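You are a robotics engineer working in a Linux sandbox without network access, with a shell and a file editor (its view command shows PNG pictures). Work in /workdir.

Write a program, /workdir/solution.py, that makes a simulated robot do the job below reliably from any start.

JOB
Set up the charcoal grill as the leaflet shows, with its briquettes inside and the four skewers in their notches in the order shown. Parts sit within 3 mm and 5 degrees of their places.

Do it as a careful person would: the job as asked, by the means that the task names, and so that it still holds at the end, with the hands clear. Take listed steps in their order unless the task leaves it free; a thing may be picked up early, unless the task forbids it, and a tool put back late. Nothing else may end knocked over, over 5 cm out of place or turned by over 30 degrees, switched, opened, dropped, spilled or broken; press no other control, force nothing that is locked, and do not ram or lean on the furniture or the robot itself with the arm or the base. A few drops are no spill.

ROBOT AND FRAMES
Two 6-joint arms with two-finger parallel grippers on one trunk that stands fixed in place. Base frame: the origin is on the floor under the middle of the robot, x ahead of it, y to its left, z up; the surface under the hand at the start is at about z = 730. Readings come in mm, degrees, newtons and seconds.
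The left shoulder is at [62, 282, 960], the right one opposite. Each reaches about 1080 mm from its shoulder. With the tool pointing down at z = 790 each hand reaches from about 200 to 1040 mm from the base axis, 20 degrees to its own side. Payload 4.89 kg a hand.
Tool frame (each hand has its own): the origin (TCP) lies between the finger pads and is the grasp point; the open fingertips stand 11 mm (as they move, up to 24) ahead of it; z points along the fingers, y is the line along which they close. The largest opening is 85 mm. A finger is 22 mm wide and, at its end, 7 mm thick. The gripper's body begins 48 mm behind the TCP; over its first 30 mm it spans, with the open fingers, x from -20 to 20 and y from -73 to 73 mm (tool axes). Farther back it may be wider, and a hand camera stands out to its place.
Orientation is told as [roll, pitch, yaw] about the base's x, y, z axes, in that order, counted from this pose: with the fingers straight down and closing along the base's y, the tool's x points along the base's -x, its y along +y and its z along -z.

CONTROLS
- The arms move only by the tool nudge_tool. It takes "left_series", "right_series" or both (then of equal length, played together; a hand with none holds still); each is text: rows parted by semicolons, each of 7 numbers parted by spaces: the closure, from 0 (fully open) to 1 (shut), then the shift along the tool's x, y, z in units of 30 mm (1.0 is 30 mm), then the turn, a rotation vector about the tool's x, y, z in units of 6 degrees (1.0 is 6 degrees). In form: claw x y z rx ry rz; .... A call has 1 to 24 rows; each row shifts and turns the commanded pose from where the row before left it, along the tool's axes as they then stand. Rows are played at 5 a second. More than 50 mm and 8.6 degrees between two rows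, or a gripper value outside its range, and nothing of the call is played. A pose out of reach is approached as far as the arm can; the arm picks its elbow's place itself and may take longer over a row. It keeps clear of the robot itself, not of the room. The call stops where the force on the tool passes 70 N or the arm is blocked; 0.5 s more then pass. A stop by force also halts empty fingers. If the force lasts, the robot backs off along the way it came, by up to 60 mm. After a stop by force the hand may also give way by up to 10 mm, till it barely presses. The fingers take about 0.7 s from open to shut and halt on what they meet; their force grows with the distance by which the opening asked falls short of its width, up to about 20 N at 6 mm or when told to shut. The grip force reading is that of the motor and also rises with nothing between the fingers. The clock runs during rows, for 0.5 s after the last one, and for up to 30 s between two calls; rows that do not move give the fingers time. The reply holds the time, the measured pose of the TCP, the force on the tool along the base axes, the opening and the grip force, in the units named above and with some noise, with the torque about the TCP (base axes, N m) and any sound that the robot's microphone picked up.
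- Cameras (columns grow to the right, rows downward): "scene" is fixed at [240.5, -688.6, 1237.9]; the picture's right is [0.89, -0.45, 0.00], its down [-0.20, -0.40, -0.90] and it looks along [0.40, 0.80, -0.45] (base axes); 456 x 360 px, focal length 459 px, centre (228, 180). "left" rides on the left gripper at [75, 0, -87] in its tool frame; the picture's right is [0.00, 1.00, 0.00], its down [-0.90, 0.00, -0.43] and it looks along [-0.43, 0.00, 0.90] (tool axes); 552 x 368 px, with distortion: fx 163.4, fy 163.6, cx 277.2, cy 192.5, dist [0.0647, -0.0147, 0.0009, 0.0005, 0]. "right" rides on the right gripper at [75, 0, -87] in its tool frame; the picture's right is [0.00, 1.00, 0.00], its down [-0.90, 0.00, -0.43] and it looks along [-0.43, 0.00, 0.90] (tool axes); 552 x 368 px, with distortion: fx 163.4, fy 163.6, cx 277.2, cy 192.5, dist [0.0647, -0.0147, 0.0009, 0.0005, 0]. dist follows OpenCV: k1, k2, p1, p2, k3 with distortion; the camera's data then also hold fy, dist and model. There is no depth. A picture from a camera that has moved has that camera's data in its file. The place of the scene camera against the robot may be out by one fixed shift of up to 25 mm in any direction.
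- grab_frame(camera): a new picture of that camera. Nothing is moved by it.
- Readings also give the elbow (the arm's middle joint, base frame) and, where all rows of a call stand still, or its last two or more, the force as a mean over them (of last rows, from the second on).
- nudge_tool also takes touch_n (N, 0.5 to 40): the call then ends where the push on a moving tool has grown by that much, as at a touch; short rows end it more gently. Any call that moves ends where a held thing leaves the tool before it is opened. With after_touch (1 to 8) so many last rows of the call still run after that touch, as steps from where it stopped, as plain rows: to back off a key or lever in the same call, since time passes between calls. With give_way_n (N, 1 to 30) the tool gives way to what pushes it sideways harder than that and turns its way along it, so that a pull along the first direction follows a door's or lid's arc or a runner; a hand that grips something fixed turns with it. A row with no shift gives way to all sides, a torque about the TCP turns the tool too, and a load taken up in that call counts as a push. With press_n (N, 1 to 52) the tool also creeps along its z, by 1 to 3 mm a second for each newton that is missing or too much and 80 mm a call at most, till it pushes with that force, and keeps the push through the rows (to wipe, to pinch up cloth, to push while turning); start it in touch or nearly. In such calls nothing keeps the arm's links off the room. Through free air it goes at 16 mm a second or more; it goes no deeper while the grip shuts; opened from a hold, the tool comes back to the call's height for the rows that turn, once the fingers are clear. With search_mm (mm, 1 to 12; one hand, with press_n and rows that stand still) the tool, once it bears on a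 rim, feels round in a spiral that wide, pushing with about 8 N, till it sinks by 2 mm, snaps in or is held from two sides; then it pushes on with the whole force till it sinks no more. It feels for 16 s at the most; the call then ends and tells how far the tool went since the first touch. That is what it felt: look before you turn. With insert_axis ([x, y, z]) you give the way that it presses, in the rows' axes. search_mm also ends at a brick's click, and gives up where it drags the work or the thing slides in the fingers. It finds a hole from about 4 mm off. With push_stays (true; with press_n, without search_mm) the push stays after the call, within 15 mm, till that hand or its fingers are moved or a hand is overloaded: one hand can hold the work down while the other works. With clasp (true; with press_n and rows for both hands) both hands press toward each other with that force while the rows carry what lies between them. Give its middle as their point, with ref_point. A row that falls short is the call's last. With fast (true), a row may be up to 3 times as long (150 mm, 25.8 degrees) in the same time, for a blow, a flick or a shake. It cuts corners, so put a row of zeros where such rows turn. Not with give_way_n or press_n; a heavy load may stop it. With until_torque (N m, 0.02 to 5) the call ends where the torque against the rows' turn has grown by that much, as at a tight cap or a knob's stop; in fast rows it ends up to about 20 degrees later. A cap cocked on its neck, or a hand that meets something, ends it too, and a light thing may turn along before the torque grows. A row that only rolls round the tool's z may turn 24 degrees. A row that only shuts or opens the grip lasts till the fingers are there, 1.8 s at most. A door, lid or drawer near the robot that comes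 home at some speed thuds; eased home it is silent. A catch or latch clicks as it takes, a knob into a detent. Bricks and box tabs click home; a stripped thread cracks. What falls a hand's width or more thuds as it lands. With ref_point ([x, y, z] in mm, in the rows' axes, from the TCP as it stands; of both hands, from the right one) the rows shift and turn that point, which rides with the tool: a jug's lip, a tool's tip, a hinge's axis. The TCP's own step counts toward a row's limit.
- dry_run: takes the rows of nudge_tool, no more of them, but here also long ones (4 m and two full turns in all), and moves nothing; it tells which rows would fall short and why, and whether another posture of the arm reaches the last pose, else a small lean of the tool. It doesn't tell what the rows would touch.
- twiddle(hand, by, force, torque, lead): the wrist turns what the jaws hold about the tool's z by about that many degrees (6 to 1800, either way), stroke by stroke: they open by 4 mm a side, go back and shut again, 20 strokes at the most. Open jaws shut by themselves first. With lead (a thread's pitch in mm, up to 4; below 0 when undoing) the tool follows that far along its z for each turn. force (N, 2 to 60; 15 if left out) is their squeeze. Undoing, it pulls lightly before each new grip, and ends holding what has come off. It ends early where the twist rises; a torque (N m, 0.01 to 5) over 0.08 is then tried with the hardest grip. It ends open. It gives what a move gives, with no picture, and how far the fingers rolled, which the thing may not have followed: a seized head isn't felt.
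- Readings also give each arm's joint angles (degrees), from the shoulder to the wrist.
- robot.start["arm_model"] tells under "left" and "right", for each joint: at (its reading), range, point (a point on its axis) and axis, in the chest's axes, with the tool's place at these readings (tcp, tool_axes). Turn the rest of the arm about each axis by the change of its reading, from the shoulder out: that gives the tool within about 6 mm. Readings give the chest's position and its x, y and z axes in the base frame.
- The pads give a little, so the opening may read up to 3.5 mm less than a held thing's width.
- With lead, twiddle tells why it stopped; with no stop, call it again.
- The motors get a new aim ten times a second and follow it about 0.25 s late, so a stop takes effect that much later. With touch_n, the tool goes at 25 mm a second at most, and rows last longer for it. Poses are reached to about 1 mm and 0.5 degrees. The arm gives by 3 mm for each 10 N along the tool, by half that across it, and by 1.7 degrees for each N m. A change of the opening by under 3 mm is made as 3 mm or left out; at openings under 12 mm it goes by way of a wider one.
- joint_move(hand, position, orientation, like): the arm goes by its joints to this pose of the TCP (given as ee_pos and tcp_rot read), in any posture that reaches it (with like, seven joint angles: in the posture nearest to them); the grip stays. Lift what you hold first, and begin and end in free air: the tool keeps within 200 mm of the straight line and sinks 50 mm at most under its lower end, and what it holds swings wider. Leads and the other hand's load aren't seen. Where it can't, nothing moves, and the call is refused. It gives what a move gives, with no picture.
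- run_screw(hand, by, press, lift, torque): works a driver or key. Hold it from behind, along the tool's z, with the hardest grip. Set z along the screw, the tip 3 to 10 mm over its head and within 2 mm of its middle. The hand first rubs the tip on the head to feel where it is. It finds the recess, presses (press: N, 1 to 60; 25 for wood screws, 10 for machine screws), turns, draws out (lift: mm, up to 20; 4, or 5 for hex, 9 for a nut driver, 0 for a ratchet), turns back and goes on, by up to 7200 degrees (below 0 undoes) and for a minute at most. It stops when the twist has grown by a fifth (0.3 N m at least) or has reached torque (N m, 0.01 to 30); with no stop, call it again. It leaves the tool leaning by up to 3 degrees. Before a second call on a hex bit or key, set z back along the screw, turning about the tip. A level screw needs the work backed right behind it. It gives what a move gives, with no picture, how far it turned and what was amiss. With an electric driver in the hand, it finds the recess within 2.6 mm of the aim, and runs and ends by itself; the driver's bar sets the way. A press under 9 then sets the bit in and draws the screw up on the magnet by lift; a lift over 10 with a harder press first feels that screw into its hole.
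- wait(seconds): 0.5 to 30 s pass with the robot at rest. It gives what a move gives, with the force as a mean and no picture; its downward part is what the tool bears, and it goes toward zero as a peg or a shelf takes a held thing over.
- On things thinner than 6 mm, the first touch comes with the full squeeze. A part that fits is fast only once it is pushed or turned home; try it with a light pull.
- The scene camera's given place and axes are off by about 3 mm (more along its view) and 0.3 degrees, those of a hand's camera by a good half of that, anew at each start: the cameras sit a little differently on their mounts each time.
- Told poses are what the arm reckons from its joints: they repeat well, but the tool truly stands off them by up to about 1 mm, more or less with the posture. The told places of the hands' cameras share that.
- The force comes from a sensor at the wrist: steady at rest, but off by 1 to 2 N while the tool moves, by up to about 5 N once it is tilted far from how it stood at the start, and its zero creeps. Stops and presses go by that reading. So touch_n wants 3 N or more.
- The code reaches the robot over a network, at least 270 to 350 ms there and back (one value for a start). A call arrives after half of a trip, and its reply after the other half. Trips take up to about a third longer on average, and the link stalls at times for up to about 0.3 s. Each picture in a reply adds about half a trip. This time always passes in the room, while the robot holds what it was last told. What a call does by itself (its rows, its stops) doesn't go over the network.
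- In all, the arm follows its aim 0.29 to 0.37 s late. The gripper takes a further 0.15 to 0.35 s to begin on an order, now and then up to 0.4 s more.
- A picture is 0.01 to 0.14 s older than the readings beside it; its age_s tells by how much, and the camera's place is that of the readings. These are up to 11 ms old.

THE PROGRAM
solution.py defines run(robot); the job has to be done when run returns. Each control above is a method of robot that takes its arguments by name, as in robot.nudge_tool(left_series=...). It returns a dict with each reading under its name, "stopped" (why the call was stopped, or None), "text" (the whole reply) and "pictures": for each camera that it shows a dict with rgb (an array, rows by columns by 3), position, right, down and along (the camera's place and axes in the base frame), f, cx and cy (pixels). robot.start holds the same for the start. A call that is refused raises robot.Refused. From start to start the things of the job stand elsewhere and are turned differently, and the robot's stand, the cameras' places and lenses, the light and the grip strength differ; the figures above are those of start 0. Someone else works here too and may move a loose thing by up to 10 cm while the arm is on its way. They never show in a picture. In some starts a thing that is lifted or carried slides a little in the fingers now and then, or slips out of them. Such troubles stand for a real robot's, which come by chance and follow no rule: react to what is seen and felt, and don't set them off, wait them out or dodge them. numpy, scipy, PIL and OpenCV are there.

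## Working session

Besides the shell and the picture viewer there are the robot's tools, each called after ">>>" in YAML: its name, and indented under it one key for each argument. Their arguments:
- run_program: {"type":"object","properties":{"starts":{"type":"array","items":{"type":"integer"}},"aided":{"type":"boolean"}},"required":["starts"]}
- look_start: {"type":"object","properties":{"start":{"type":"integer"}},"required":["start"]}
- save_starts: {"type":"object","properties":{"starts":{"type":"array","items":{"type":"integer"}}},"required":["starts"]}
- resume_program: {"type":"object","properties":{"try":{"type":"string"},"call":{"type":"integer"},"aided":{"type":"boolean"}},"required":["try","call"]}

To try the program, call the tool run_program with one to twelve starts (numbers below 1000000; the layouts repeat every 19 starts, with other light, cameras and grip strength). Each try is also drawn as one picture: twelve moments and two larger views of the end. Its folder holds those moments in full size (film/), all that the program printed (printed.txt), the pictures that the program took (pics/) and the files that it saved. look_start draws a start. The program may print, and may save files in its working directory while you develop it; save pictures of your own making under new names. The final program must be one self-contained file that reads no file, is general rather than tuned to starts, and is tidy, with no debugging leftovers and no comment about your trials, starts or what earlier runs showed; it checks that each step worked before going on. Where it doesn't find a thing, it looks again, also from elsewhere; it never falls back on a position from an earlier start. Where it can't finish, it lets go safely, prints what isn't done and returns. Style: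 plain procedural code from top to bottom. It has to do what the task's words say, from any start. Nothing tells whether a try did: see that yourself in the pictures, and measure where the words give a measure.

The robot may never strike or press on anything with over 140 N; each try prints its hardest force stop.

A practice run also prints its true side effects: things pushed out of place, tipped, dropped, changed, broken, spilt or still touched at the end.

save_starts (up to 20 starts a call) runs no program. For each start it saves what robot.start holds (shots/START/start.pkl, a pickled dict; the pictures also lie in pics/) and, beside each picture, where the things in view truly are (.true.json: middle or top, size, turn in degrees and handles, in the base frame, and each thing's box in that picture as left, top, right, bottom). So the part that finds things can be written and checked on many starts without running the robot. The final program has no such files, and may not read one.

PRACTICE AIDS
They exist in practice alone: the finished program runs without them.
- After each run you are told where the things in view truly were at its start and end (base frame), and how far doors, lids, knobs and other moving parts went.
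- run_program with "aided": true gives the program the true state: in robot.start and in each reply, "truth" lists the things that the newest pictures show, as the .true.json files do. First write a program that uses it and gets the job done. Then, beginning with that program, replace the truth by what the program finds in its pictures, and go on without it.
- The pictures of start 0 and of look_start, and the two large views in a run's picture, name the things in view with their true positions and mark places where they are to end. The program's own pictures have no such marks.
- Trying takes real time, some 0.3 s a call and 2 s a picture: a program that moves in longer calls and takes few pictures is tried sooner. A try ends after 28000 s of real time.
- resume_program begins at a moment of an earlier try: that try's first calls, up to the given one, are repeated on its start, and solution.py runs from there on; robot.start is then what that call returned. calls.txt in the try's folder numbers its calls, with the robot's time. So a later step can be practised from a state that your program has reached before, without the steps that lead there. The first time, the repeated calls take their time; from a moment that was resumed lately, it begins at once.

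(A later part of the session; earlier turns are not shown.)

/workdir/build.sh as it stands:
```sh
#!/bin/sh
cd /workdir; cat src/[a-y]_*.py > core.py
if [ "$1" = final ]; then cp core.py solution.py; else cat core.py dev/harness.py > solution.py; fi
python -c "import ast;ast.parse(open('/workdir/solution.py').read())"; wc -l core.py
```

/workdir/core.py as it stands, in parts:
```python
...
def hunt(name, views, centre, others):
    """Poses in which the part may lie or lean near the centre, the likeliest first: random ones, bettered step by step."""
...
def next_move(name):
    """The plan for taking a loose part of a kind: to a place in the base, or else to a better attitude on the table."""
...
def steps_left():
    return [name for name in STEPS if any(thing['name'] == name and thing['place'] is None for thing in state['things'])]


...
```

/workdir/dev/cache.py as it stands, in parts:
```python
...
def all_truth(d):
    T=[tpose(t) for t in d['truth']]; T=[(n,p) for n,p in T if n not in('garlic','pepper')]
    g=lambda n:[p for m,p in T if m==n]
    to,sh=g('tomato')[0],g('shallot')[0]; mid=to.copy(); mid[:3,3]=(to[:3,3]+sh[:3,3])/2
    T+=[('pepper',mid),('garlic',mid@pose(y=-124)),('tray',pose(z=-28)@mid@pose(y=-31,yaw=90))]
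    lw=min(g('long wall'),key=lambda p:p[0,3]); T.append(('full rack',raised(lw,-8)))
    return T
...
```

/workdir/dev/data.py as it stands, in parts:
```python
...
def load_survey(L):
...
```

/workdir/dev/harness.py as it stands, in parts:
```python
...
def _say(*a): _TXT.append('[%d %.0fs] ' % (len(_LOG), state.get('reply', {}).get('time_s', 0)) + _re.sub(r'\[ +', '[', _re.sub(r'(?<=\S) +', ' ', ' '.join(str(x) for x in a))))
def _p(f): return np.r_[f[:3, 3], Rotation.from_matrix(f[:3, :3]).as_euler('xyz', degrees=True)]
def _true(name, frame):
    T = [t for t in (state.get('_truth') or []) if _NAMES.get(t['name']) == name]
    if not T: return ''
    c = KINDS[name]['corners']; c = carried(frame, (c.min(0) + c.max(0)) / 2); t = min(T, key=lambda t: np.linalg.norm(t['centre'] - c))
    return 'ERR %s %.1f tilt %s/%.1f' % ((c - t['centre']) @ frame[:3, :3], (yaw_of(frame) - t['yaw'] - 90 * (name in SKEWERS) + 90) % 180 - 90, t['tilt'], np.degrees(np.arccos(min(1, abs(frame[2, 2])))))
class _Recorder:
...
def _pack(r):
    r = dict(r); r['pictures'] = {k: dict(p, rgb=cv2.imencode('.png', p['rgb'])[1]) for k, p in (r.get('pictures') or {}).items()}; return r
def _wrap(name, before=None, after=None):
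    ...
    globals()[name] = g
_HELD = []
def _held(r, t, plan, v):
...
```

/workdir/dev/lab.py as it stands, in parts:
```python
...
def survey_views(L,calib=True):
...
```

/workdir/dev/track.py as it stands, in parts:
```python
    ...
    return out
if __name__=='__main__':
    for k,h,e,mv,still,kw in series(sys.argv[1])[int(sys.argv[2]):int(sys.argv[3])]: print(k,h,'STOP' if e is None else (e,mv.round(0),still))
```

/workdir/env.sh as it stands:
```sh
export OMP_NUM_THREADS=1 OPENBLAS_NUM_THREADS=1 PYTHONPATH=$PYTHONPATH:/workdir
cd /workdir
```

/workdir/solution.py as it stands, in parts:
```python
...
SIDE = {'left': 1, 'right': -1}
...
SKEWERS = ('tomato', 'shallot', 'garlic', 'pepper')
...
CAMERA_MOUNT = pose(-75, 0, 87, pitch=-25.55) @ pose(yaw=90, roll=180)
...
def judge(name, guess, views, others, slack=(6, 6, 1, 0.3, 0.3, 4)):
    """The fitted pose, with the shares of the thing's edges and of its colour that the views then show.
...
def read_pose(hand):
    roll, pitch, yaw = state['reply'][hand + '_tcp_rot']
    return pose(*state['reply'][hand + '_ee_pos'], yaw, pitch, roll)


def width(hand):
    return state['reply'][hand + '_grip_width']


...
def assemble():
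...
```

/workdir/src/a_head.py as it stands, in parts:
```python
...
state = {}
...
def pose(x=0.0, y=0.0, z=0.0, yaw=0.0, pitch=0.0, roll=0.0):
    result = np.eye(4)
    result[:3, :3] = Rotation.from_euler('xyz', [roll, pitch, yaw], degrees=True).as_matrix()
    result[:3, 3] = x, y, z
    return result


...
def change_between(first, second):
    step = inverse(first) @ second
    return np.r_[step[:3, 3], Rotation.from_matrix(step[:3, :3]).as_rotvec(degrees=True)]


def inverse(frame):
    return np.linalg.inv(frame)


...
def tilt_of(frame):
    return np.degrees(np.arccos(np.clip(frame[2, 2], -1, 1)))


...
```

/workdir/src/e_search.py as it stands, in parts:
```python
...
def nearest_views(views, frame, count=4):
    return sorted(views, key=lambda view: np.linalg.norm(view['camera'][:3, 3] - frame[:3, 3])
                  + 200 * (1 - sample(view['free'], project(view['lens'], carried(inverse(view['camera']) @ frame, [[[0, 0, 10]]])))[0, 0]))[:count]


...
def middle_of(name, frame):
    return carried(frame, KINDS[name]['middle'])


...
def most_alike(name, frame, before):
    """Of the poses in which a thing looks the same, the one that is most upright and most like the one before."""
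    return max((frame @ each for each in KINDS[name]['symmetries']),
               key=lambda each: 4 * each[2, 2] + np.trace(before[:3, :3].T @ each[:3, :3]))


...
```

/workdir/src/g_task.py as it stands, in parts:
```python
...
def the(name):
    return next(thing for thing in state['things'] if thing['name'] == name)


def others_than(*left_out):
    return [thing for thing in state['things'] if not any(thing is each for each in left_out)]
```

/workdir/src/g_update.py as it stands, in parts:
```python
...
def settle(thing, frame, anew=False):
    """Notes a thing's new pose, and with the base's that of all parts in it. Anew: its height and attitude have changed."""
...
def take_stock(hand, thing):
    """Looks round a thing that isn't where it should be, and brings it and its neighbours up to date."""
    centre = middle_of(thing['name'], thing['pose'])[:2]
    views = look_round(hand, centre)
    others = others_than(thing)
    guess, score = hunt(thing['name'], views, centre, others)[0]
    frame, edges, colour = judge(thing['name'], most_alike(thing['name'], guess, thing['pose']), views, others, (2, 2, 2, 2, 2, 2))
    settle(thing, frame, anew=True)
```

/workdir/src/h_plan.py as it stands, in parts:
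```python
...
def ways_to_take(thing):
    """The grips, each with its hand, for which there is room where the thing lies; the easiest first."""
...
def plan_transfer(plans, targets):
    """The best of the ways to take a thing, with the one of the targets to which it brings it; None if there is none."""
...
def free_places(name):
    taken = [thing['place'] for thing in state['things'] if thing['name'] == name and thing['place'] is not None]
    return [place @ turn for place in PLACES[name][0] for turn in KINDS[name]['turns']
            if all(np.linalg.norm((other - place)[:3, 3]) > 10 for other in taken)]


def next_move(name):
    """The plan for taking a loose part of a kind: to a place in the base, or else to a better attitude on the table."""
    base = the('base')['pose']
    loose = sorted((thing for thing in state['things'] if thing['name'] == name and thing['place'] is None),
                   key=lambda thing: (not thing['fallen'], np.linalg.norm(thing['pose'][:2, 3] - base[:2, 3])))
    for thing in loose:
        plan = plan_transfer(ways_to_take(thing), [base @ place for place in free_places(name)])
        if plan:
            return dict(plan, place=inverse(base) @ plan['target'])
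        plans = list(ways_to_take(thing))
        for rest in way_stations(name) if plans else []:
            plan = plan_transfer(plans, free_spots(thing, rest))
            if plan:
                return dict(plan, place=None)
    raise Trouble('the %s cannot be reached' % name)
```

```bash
            if state['aim'][hand][2, 3] > start[2, 3] + 6 and move(hand, start, 6.5, touch_n=6):
                return 'blocked'
        last = np.array(first)
        for steps, gently in legs:
            frames = []
            for step in np.array(steps):
                pace = 4.5 if step[2] >= 3 and last[2] < entry - 5.5 else 1.5
                frames += [goal(*row) for row in np.linspace(last, step, int(np.linalg.norm(step - last) / pace) + 2)[1:]]
                last = step
            if play(hand, frames, still=0, **{'touch_n': 5 + 2 * min(thing['misses'], 3)} if gently else {}):
                break
        if read_pose(hand)[2, 3] - goal(0, 0, 0, 0, 0)[2, 3] < 2.8:
            let_go(plan)
            return 'in'
        thing['misses'] += 1
        move(hand, raised(state['aim'][hand], start[2, 3] + 4 - state['aim'][hand][2, 3]), 8)
    return 'blocked'


def confirm(plan):
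    """Notes the thing as fitted if it shows in its place, and takes stock if not."""
    thing, view = plan['thing'], look(plan['hand'])
    sight_base([view], (3, 3, 0.7, 0.3, 0.3, 2))
    seat = the('base')['pose'] @ plan['place']
    frame, edges, _ = judge(thing['name'], seat, [view], others_than(thing), (4, 4, 2, 2, 2, 4))
    if edges > 0.4 and np.abs(change_between(seat, frame)).max() < 4.8:
        thing.update(place=plan['place'], pose=seat)
    else:
        take_stock(plan['hand'], thing)


def carry_out(plan):
    hand, thing = plan['hand'], plan['thing']
    if not pick_up(plan):
        return
    steady = sight_in_hand(plan, look(hand)) or thing['name'] not in HARD_TO_SEE or thing['tries'] > 5
    if plan['place'] is None:
        set_down(plan, plan['target'])
        return
    outcome = insert(plan) if steady else 'slid'
    if outcome == 'in':
        confirm(plan)
        return
    put_aside(plan)
    if outcome == 'gone' or outcome == 'blocked' and thing['misses'] != 2:
        take_stock(hand, the('base'))


STEPS = ['pan', 'grate', 'briquette', 'short wall', 'long wall', 'rail', *SKEWERS]


def steps_left():
    return [name for name in STEPS if any(thing['name'] == name and thing['place'] is None for thing in state['things'])]


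def assemble():
    while steps_left():
        plan = next_move(steps_left()[0])
        thing = plan['thing']
        thing['tries'] += 1
        if thing['tries'] > 14:
            raise Trouble('the %s would not go in' % thing['name'])
        try:
            carry_out(plan)
        except Slipped:
            let_go(plan)
            thing.update(fallen=True, pose=raised(thing['pose'], TABLE - thing['pose'][2, 3]))
            take_stock(plan['hand'], thing)


def run(robot):
    state.update(robot=robot, reply=robot.start, things=[], white={}, parked=None, held=None,
                 opening={hand: FULL_OPENING for hand in SIDE}, mount={hand: CAMERA_MOUNT for hand in SIDE})
    state['aim'] = {hand: read_pose(hand) for hand in SIDE}
    state['told mount'] = {hand: inverse(read_pose(hand)) @ told_camera(robot.start['pictures'][hand]) for hand in SIDE}
    try:
        measure_table()
        find_everything()
        base = the('base')
        if base['pose'][1, 0] < 0:
            base['pose'] = base['pose'] @ pose(yaw=180)
        assemble()
        take_turn(state['parked'])
    except Trouble as trouble:
        print('Not done:', trouble)
E
sed -i 's/^from functools import cache$/from functools import cache\nfrom itertools import product/' src/a_head.py; ./build.sh; cat dev/plantest.py
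```

```text
Python 3.13.15
1381 core.py
from dev.cache import *
for L in map(int,sys.argv[1:]):
    d=load_survey(L); F,W=d['F']+(50 if L==3 else 0),d['W']; T=all_truth(d)
    state.update(table=(F,F+714,W-968,W),parked='right',things=[dict(name=n.replace('full ',''),pose=p,place=None,misses=0,rest=pose(z=p[2,3])) for n,p in T])
    lf=[(872,80),(837,64),(889,149),(1031,166),(862,181),(939,23),(971,144),(922,145),(815,108),(833,132),(944,176),(815,187),(838,219),(931,75),(827,167),(926,355),(979,230),(966,152),(980,238)][L]
    state['things'].append(dict(name='leaflet',pose=pose(*lf,730),place=None)); base=the('base')
    if base['pose'][1,0]<0: base['pose']=base['pose']@pose(yaw=180)
    s='';t0=time.time()
    for name in STEPS:
        for k in range(3):
            try: thing,p,anchor,place=next_move(name)
            except Trouble as e: s+=' NONE:'+name; break
            e=Rotation.from_matrix(p['take'][:3,:3]).as_euler('xyz',degrees=True); s+=' %s%s:%s%s%s/%.0f'%('' if anchor else 'RELAY',name[:2],p['hand'][0],'%+d'%round(e[1]) if abs(e[1])>1 else '','r%d'%round(e[0]) if abs(e[0])>1 else '',p['cost'])+('t' if p['pinch'][0,3]>50 else '')+('s' if abs(abs(e[2])-90)<20 else '')
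            state['parked']='left' if p['hand']=='right' else 'right'
            if anchor: thing['place']=place; thing['pose']=base['pose']@place; break
            thing['pose']=place
    print(L,s,'%.0fs'%(time.time()-t0),flush=True)
```

```bash
cd /workdir && . ./env.sh && cat > dev/plantest.py <<'E'
from dev.cache import *
def setup(L):
    d=load_survey(L); F,W=d['F']+(50 if L==3 else 0),d['W']; T=all_truth(d)
    state.update(table=(F,F+714,W-968,W),parked='right',held=None,things=[dict(name=n.replace('full ',''),pose=p,place=None,misses=0,fallen=False,rest=pose(z=p[2,3])) for n,p in T])
    lf=[(872,80),(837,64),(889,149),(1031,166),(862,181),(939,23),(971,144),(922,145),(815,108),(833,132),(944,176),(815,187),(838,219),(931,75),(827,167),(926,355),(979,230),(966,152),(980,238)][L]
    state['things'].append(dict(name='leaflet',pose=pose(*lf,730),place=None)); base=the('base')
    if base['pose'][1,0]<0: base['pose']=base['pose']@pose(yaw=180)
    return base
def step(base):
    name=steps_left()[0]; p=next_move(name); thing=p['thing']
    s=' %s%s:%s%.0f>%.0f/%.0f'%('RELAY' if p['place'] is None else '',name[:2],p['hand'][0],tilt_of(thing['pose']@p['take']),tilt_of(p['target']@p['hold']),p['cost'])
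    state['parked']='left' if p['hand']=='right' else 'right'
    thing['place']=p['place']; thing['pose']=p['target']; return s.replace('0>0','') ,p
if __name__=='__main__':
  for L in map(int,sys.argv[1:]):
    base=setup(L); s='';t0=time.time()
    for k in range(25):
        if not steps_left(): break
        try: s+=step(base)[0]
        except Trouble as e: s+=' NONE:'+str(e); break
    print(L,s,'%.0fs'%(time.time()-t0),flush=True)
E
(python dev/plantest.py 0 1 2 3 4 5 6 7 8 9 > tmp/p1.txt 2>&1 &  python dev/plantest.py 10 11 12 13 14 15 16 17 18 > tmp/p2.txt 2>&1; wait); cat tmp/p1.txt tmp/p2.txt
```

```text
0  pa:l/3 gr:l8>8/5 br:l/3 br:r/4 br:l/4 br:l/4 br:l16>16/6 sh:l/3 sh:l8>8/4 lo:l/3 lo:l/3 ra:r/4 ra:r/3 to:r/3 sh:r/2 ga:r/2 pe:r/3 11s
1  pa:l/3 gr:l/3 br:l/3 br:l24>24/7 br:l/3 RELAYbr:l8>8/6 br:l/3 br:l32>32/8 sh:l/3 sh:l/3 lo:l/3 lo:l/3 ra:l/3 ra:l/3 to:r/3 sh:r/2 ga:r/2 pe:r/3 15s
2  pa:l/3 gr:l16>16/5 br:l/3 br:l/3 br:l8>8/4 br:l24>24/7 br:l24>24/7 sh:l/3 sh:l/3 lo:l/3 lo:l/3 ra:l/3 ra:r/4 to:r/3 sh:r/2 ga:r/2 pe:r/3 10s
3  pa:l/3 gr:l/4 br:l/3 br:l8>8/5 br:l/4 br:l24>24/7 RELAYbr:l32>32/8 br:l/3 sh:l/3 sh:l/3 lo:l/3 lo:l/3 ra:r/4 ra:r21>16/10 to:r/3 sh:r32>32/8 ga:r/2 pe:r/3 13s
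4  pa:l/3 gr:l/3 br:l/3 br:l/3 br:l/3 br:l16>16/5 RELAYbr:l32>32/8 br:l/3 sh:l/3 sh:l/3 lo:l/3 lo:l/3 ra:l/4 ra:r/4 to:r/3 sh:r/3 ga:r/2 pe:r/4 13s
5  pa:l16>16/5 gr:l/4 br:l/3 br:l/4 RELAYbr:l16>16/6 br:l/3 br:l40>40/8 RELAYbr:l32>32/8 br:l/3 sh:l/3 sh:l/3 lo:l/3 lo:l/3 ra:l/4 ra:r/4 to:r/3 sh:r/2 ga:r/2 pe:r/3 15s
6  pa:l/3 gr:l/4 br:l/3 br:l/3 br:l8>8/4 RELAYbr:l24>24/7 br:l/3 br:l40>40/8 sh:l/3 sh:l/3 lo:l/3 lo:l/3 ra:l/3 ra:r/4 to:r8>8/4 sh:r/3 ga:r/2 pe:r/3 13s
7  pa:l/3 gr:l/4 br:l/4 br:l/3 RELAYbr:l32>32/8 br:l/3 br:l16>16/6 br:l40>40/11 sh:l/3 sh:l/3 lo:l/3 lo:l/3 ra:l8>8/7 ra:r/4 to:r/3 sh:r/3 ga:r/2 pe:r/3 15s
8  pa:l/3 gr:l/3 br:l/3 br:l/3 br:l24>24/6 br:l32>32/7 br:l16>16/6 sh:l/3 sh:l/3 lo:l/3 lo:l/3 ra:l/3 ra:l/3 to:r/3 sh:r/2 ga:r/2 pe:r/3 12s
9  pa:l/3 gr:l/3 br:l/3 br:l/3 br:l/4 br:l/4 br:l32>32/7 sh:l/3 sh:l/3 lo:l/3 lo:l/3 ra:l/3 ra:r/4 to:r/3 sh:r/2 ga:r/2 pe:r/3 9s
10  pa:l/3 gr:l/4 RELAYbr:l8>8/5 br:l/3 br:l/4 br:l16>16/6 RELAYbr:l32>32/9 br:l/3 br:l40>40/11 sh:l/3 sh:l/3 lo:l/3 lo:l/3 ra:r/3 ra:r/3 to:r/3 sh:r/2 ga:r/2 pe:r/3 16s
11  pa:l/3 gr:l/3 br:l/3 br:l16>16/12 br:l8>8/4 br:l16>16/5 RELAYbr:l32>32/7 br:l/3 sh:l/3 sh:l8>8/4 lo:l/3 lo:l/3 ra:l/3 ra:l/3 to:r/3 sh:r/2 ga:r/2 pe:r/3 16s
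12  pa:l/3 gr:l/4 br:l/3 br:l8>8/4 br:l/4 br:l8>8/4 br:l16>16/6 sh:l/3 sh:l/4 lo:l/3 lo:l/3 ra:l/3 ra:l/3 to:r/3 sh:r/3 ga:r/2 pe:r/3 11s
13  pa:l8>8/4 gr:l16>16/8 br:l32>32/7 br:l/3 br:l/3 br:l/4 br:l32>32/8 sh:l/3 sh:l/3 lo:l/3 lo:l/3 ra:r/4 ra:r/3 to:r/3 sh:r/3 ga:r/2 pe:r/3 14s
14  pa:l/3 gr:l/3 br:l/3 br:l/3 br:l/3 RELAYbr:l16>16/5 br:l/3 br:l8>8/4 sh:l/3 sh:l/3 lo:l/3 lo:l/3 ra:l/3 ra:l/3 to:r/3 sh:r/2 ga:r/2 pe:r/3 13s
15  pa:l/3 gr:l/4 br:l/3 br:l/4 br:l16>16/5 br:l24>24/7 RELAYbr:l16>16/7 br:l/3 sh:l/3 sh:l/3 lo:l/3 lo:l/3 ra:l/3 ra:r/4 to:l/3 sh:l8>8/4 ga:l/2 pe:l/3 12s
16  pa:l/3 gr:l/4 br:l/4 br:l/4 br:l32>32/7 br:l24>24/6 br:l24>24/7 sh:l/3 sh:l/3 lo:l/3 lo:l/3 ra:r/4 ra:r8>0/7 to:r/3 sh:r/3 ga:r/2 pe:r/3 9s
17  pa:l/3 gr:l24>24/9 br:l/3 br:l/3 br:l/5 br:l/4 br:l/4 sh:l/3 sh:l/3 lo:l/3 lo:l/3 ra:r/4 ra:r/4 to:r/3 sh:r/3 ga:r/2 pe:r/3 9s
18  pa:l/3 gr:l/4 br:l/3 br:l/4 br:l24>24/6 br:l16>16/6 RELAYbr:l40>40/9 br:l/3 sh:l/3 sh:l/3 lo:l/3 lo:l/3 ra:l/3 ra:r8>8/6 to:l/4 sh:l/3 ga:r/2 pe:r/3 15s
```

```bash
cd /workdir && . ./env.sh && python - <<'E'
from dev.sub import sub
sub('src/h_plan.py',
('''    loose = sorted((thing for thing in state['things'] if thing['name'] == name and thing['place'] is None),
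                   key=lambda thing: (not thing['fallen'], np.linalg.norm(thing['pose'][:2, 3] - base[:2, 3])))
    for thing in loose:
        plan = plan_transfer(ways_to_take(thing), [base @ place for place in free_places(name)])
        if plan:
            return dict(plan, place=inverse(base) @ plan['target'])
        plans''','''    loose = sorted((thing for thing in state['things'] if thing['name'] == name and thing['place'] is None),
                   key=lambda thing: np.linalg.norm(thing['pose'][:2, 3] - base[:2, 3]))
    loose = [thing for thing in loose if thing['fallen']] or loose
    for thing in loose:
        plan = plan_transfer(ways_to_take(thing), [base @ place for place in free_places(name)])
        if plan:
            return dict(plan, place=inverse(base) @ plan['target'])
    for thing in loose:
        plans'''))
E
cat > dev/hunttest.py <<'E'
from dev.plantest import *
L=int(sys.argv[1]); d=survey_views(L); setup(L); rng=np.random.default_rng(1)
seen=set()
for t in state['things']:
    if t['name'] in seen or t['name'] in('leaflet','base','rack','tray'): continue
    seen.add(t['name']); c=middle_of(t['name'],t['pose'])[:2]+rng.normal(0,30,2); V=nearest_views(d['views'],t['pose']); t0=time.time()
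    R=hunt(t['name'],V,c,others_than(t))
    E=[change_between(t['pose'],most_alike(t['name'],f,t['pose'])) for f,s in R]
    print(t['name'],'%.0fs'%(time.time()-t0),E[0].round(1),'%.2f'%R[0][1],'good',sum(np.abs(e).max()<5 for e in E),'best bad %.2f'%max([s for (f,s),e in zip(R,E) if np.abs(e).max()>10]+[0]),flush=True)
E
python dev/hunttest.py 2 > tmp/p1.txt 2>&1 & python dev/hunttest.py 12 > tmp/p2.txt 2>&1; wait; cat tmp/p1.txt tmp/p2.txt
```

```text
pan 6s [-1.3  0.6  1.5 -2.1 -0.6  1.2] 0.66 good 13 best bad 0.64
grate 7s [-0.9  1.1 -0.6 -1.2 -0.8 -0.2] 0.99 good 30 best bad 0.93
briquette 6s [ 1.4  0.1  0.3  0.3 -1.   0.5] 1.20 good 47 best bad 1.11
long wall 6s [-10.6  18.6  14.4  14.4   2.6  -0.2] 0.71 good 0 best bad 0.71
short wall 7s [ 3.7  1.5  1.9  1.  -2.7 -0.2] 0.90 good 5 best bad 0.79
rail 7s [0.8 0.4 1.7 2.1 0.5 0. ] 0.61 good 19 best bad 0.57
tomato 6s [ 0.3 -0.4 -0.4 -0.6  0.1  0.3] 0.86 good 72 best bad 0.71
shallot 6s [ 0.2 -0.7 -0.3  0.4 -0.2  0.1] 0.79 good 76 best bad 0.00
pepper 5s [ 0.8 -0.1 -0.4  0.3  0.3  1.2] 0.76 good 60 best bad 0.62
garlic 5s [ 0.4 -1.7 -0.4 -1.   0.2 -0.3] 0.73 good 77 best bad 0.00
pan 6s [ 0.8  0.4  1.5  2.1  0.  -1.9] 0.68 good 30 best bad 0.66
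grate 7s [  0.8  -0.5  20.2 179.7  -1.3  -0.2] 0.96 good 38 best bad 0.96
briquette 6s [ 0.1  0.2  0.2 -0.  -1.6  0.4] 1.27 good 37 best bad 1.23
long wall 6s [-7.4 11.7 19.9 14.  -6.9 -1.1] 0.77 good 0 best bad 0.77
short wall 6s [ 3.5  0.7  2.5  1.3 -3.4 -0.8] 0.73 good 5 best bad 0.64
rail 6s [ 79.8 -16.1  26.8 149.    9.1  14.6] 0.68 good 3 best bad 0.68
tomato 6s [ 0.  -0.6 -0.7 -0.9  1.3 -1.7] 0.92 good 71 best bad 0.00
shallot 6s [-0.1 -0.4 -1.7 -0.8 -2.1 -0.9] 0.83 good 76 best bad 0.00
pepper 6s [-0.2 -0.7 -1.4 -0.9 -1.  -1.1] 0.82 good 73 best bad 0.69
garlic 5s [-0.5 -1.5  1.2 -0.9 -1.2  0.1] 0.82 good 66 best bad 0.62
```

```bash
cd /workdir && . ./env.sh && python - <<'E'
from dev.sub import sub
sub('src/g_update.py',
('''    guess, score = hunt(thing['name'], views, centre, others)[0]
    frame, edges, colour = judge(thing['name'], most_alike(thing['name'], guess, thing['pose']), views, others, (2, 2, 2, 2, 2, 2))
    settle(thing, frame, anew=True)
''','''    name, guesses = thing['name'], []
    for guess, score in hunt(name, views, centre, others):
        guess = most_alike(name, guess, thing['pose'])
        if len(guesses) < 8 and all(np.abs(change_between(other, guess)).max() > 6 for other in guesses):
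            guesses.append(guess)
    frame, edges, colour = max((judge(name, guess, views, others, (4, 4, 4, 4, 4, 4)) for guess in guesses), key=lambda each: each[1] + 0.3 * each[2])
    settle(thing, frame, anew=True)
'''))
s=open('dev/harness.py').read()
a=s.index('_HELD = []')
s=s[:a]+'''_HELD, _STATES, _DROP = [], [], {}
def _held(r, plan, v):
    t = plan['thing']
    _say('  HELD', t['name'], r, 'd', change_between(plan['taken'], plan['held']), 'w', width(v['hand']), 'F', state['reply'][v['hand'] + '_grasp_force'], 'nominal', _true(t['name'], v['where'] @ plan['taken']))
    _HELD.append(dict(k=len(_LOG), name=t['name'], taken=plan['taken'], pinch=plan['pinch'], held=plan['held']))
def _snap(tag, **k):
    _STATES.append(dict(k, tag=tag, k=len(_LOG), state=_pk.dumps({a: b for a, b in state.items() if a not in ('robot', 'reply', '_truth')})))
def _idx(t): return [t is e for e in state['things']].index(True)
def _hooks():
    _wrap('measure_table', None, lambda r: _say('table', np.array(state['table']), *[change_between(CAMERA_MOUNT, m) for m in state['mount'].values()]))
    _wrap('find', None, lambda r, n, *a, **k: _say('find', n, None if r is None else _p(r)))
    _wrap('take_stock', lambda h, t, *a, **k: (_say('!! TAKE STOCK', t['name'], _p(t['pose'])), _snap('stock', index=_idx(t), hand=h)),
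          lambda r, h, t, *a, **k: (_say('!! STOCK ->', t['name'], _p(t['pose']), _true(t['name'], t['pose'])), _snap('stocked', index=_idx(t))))
    _wrap('next_move', lambda n: _snap('move', name=n), lambda r, n: _say('==== plan', n, _p(r['thing']['pose']), r['hand'], 'across', r['across'], 'tilts %.0f %.0f' % (tilt_of(r['thing']['pose'] @ r['take']), tilt_of(r['target'] @ r['hold'])), 'to', _p(r['target']) if r['place'] is None else _p(r['place'])[[0, 1, 5]], 'RELAY' if r['place'] is None else '', '%.1f' % r['cost']))
    _wrap('judge', None, lambda r, n, g, V, *a, **k: state['table'] and len(_STATES) and _say('  judge%d' % len(V), n, 'd', change_between(g, r[0]), '%.2f %.2f' % r[1:3], _true(n, r[0]), _p(r[0]) if len(V) > 1 else ''))
    _wrap('fit', None, lambda r, n, g, V, *a, **k: (V[0]['camera'] is V[0]['mount'] or 'fittings' in k) and _say('    fit', n, 'd', change_between(g, r[0]), '%.2f' % r[1], _true(n, (np.eye(4) if 'fittings' in k else V[0]['where']) @ r[0])))
    _wrap('sight_in_hand', None, _held)
    _wrap('look', lambda h: state.update(_aim=state['aim'][h]), lambda r, h: _say(' look', h, _p(r['where']), 'vs aim', change_between(state['_aim'], r['where'])))
    _wrap('play', None, lambda r, *a, **k: r == 'fell short' and _say('!! FELL SHORT'))
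    for n in ('pick_up', 'insert', 'set_down'): _wrap(n, None, lambda r, *a, n=n: _say(' %s ->' % n, r))
    _wrap('let_go', lambda plan: _say(' let go at', _p(inverse(the('base')['pose']) @ read_pose(plan['hand']) @ plan['held']), 'F', state['reply'][plan['hand'] + '_force']))
def _inject(groups, chance):
    """Opens the fingers at a random row of a carry, to imitate a slip."""
    rng = np.random.default_rng(int(sum(abs(v) for h in SIDE for v in state['reply'][h + '_ee_pos']) * 10)); names = groups[rng.integers(len(groups))]
    _say('INJECT on', names); robot = state['robot']; nudge = robot.nudge_tool
    def arm(plan):
        t = plan['thing']; _DROP.clear()
        if t['name'] in names and not t.get('dropped') and rng.random() < chance.get(t['name'], 0.7): t['dropped'] = True; _DROP.update(call=rng.choice([0, 1, 1, 2, 2, 2, 3, 3]))
    _wrap('carry_out', arm)
    def nudge_tool(**kw):
        key = [k for k in kw if 'series' in k][0]; rows = [r.split() for r in kw[key].split(';')]
        moving = [i for i, r in enumerate(rows) if max(abs(float(v)) for v in r[1:]) > 0.1]
        if not (_DROP and state['held'] and len(moving) > 2): return nudge(**kw)
        _DROP['call'] -= 1
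        if _DROP['call'] >= 0: return nudge(**kw)
        at = rng.choice(moving); rows = (rows + [['0'] * 7] * 3)[:min(at + 3, 24)]; h = key.split('_')[0]
        for r in rows[max(at - 1, 0):]: r[0] = '%.3f' % max(0, 1 - (width(h) + 12) / 85)
        _DROP.clear(); r = nudge(**dict(kw, **{key: '; '.join(' '.join(r) for r in rows)})); _say('!! DROPPED', state['held']['thing']['name'], 'row', at, r[h + '_ee_pos'])
        return dict(r, stopped='the held thing left the tool')
    robot.nudge_tool = nudge_tool
def _keep_going():
    inner = assemble
    def outer():
        if _INJECT: _inject(*_INJECT)
        for _ in range(6):
            try: return inner()
            except Trouble as e:
                _say('!! TROUBLE', e); print('TROUBLE', e)
                if not _INJECT or state['held']: raise
                loose = [t for t in state['things'] if t['name'] == steps_left()[0] and t['place'] is None]; t = max(loose, key=lambda t: t['fallen'] + t['tries'])
                t['place'] = inverse(the('base')['pose']) @ t['pose']
    globals()['assemble'] = outer
_core_run, _INJECT, _RESUME = run, None, None
def _resume(robot):
    state.update(_pk.loads(_RESUME['state']), robot=robot, reply=robot.start if 'left_ee_pos' in robot.start else _RESUME['reply'])
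    try:
        if _RESUME['tag'] == 'stock': take_stock(_RESUME['hand'], state['things'][_RESUME['index']])
        assemble()
    except Trouble as e: print('Not done', e)
def run(robot):
    _hooks(); _keep_going(); t = _tm.time()
    try: (_resume if _RESUME else _core_run)(_Recorder(robot))
    except Exception: _say(_tb.format_exc()); print(_tb.format_exc()[-600:])
    _say('real time %.0f cpu %.0f' % (_tm.time() - t, _tm.process_time()))
    _pk.dump(dict(start=_pack(robot.start), log=_LOG, held=_HELD, states=_STATES), open('log.pkl', 'wb')); open('log.txt', 'w').write('\\n'.join(_TXT) + '\\n')
'''
open('dev/harness.py','w').write(s)
E
cat > dev/inj.py <<'E'

_INJECT = ([('pan', 'grate', 'briquette'), ('short wall', 'long wall'), ('short wall', 'long wall'), ('rail', *SKEWERS)], {'briquette': 0.5, 'pan': 1, 'grate': 1, 'rail': 1})
E
./build.sh; cat dev/inj.py >> solution.py
```

```text
1387 core.py
```

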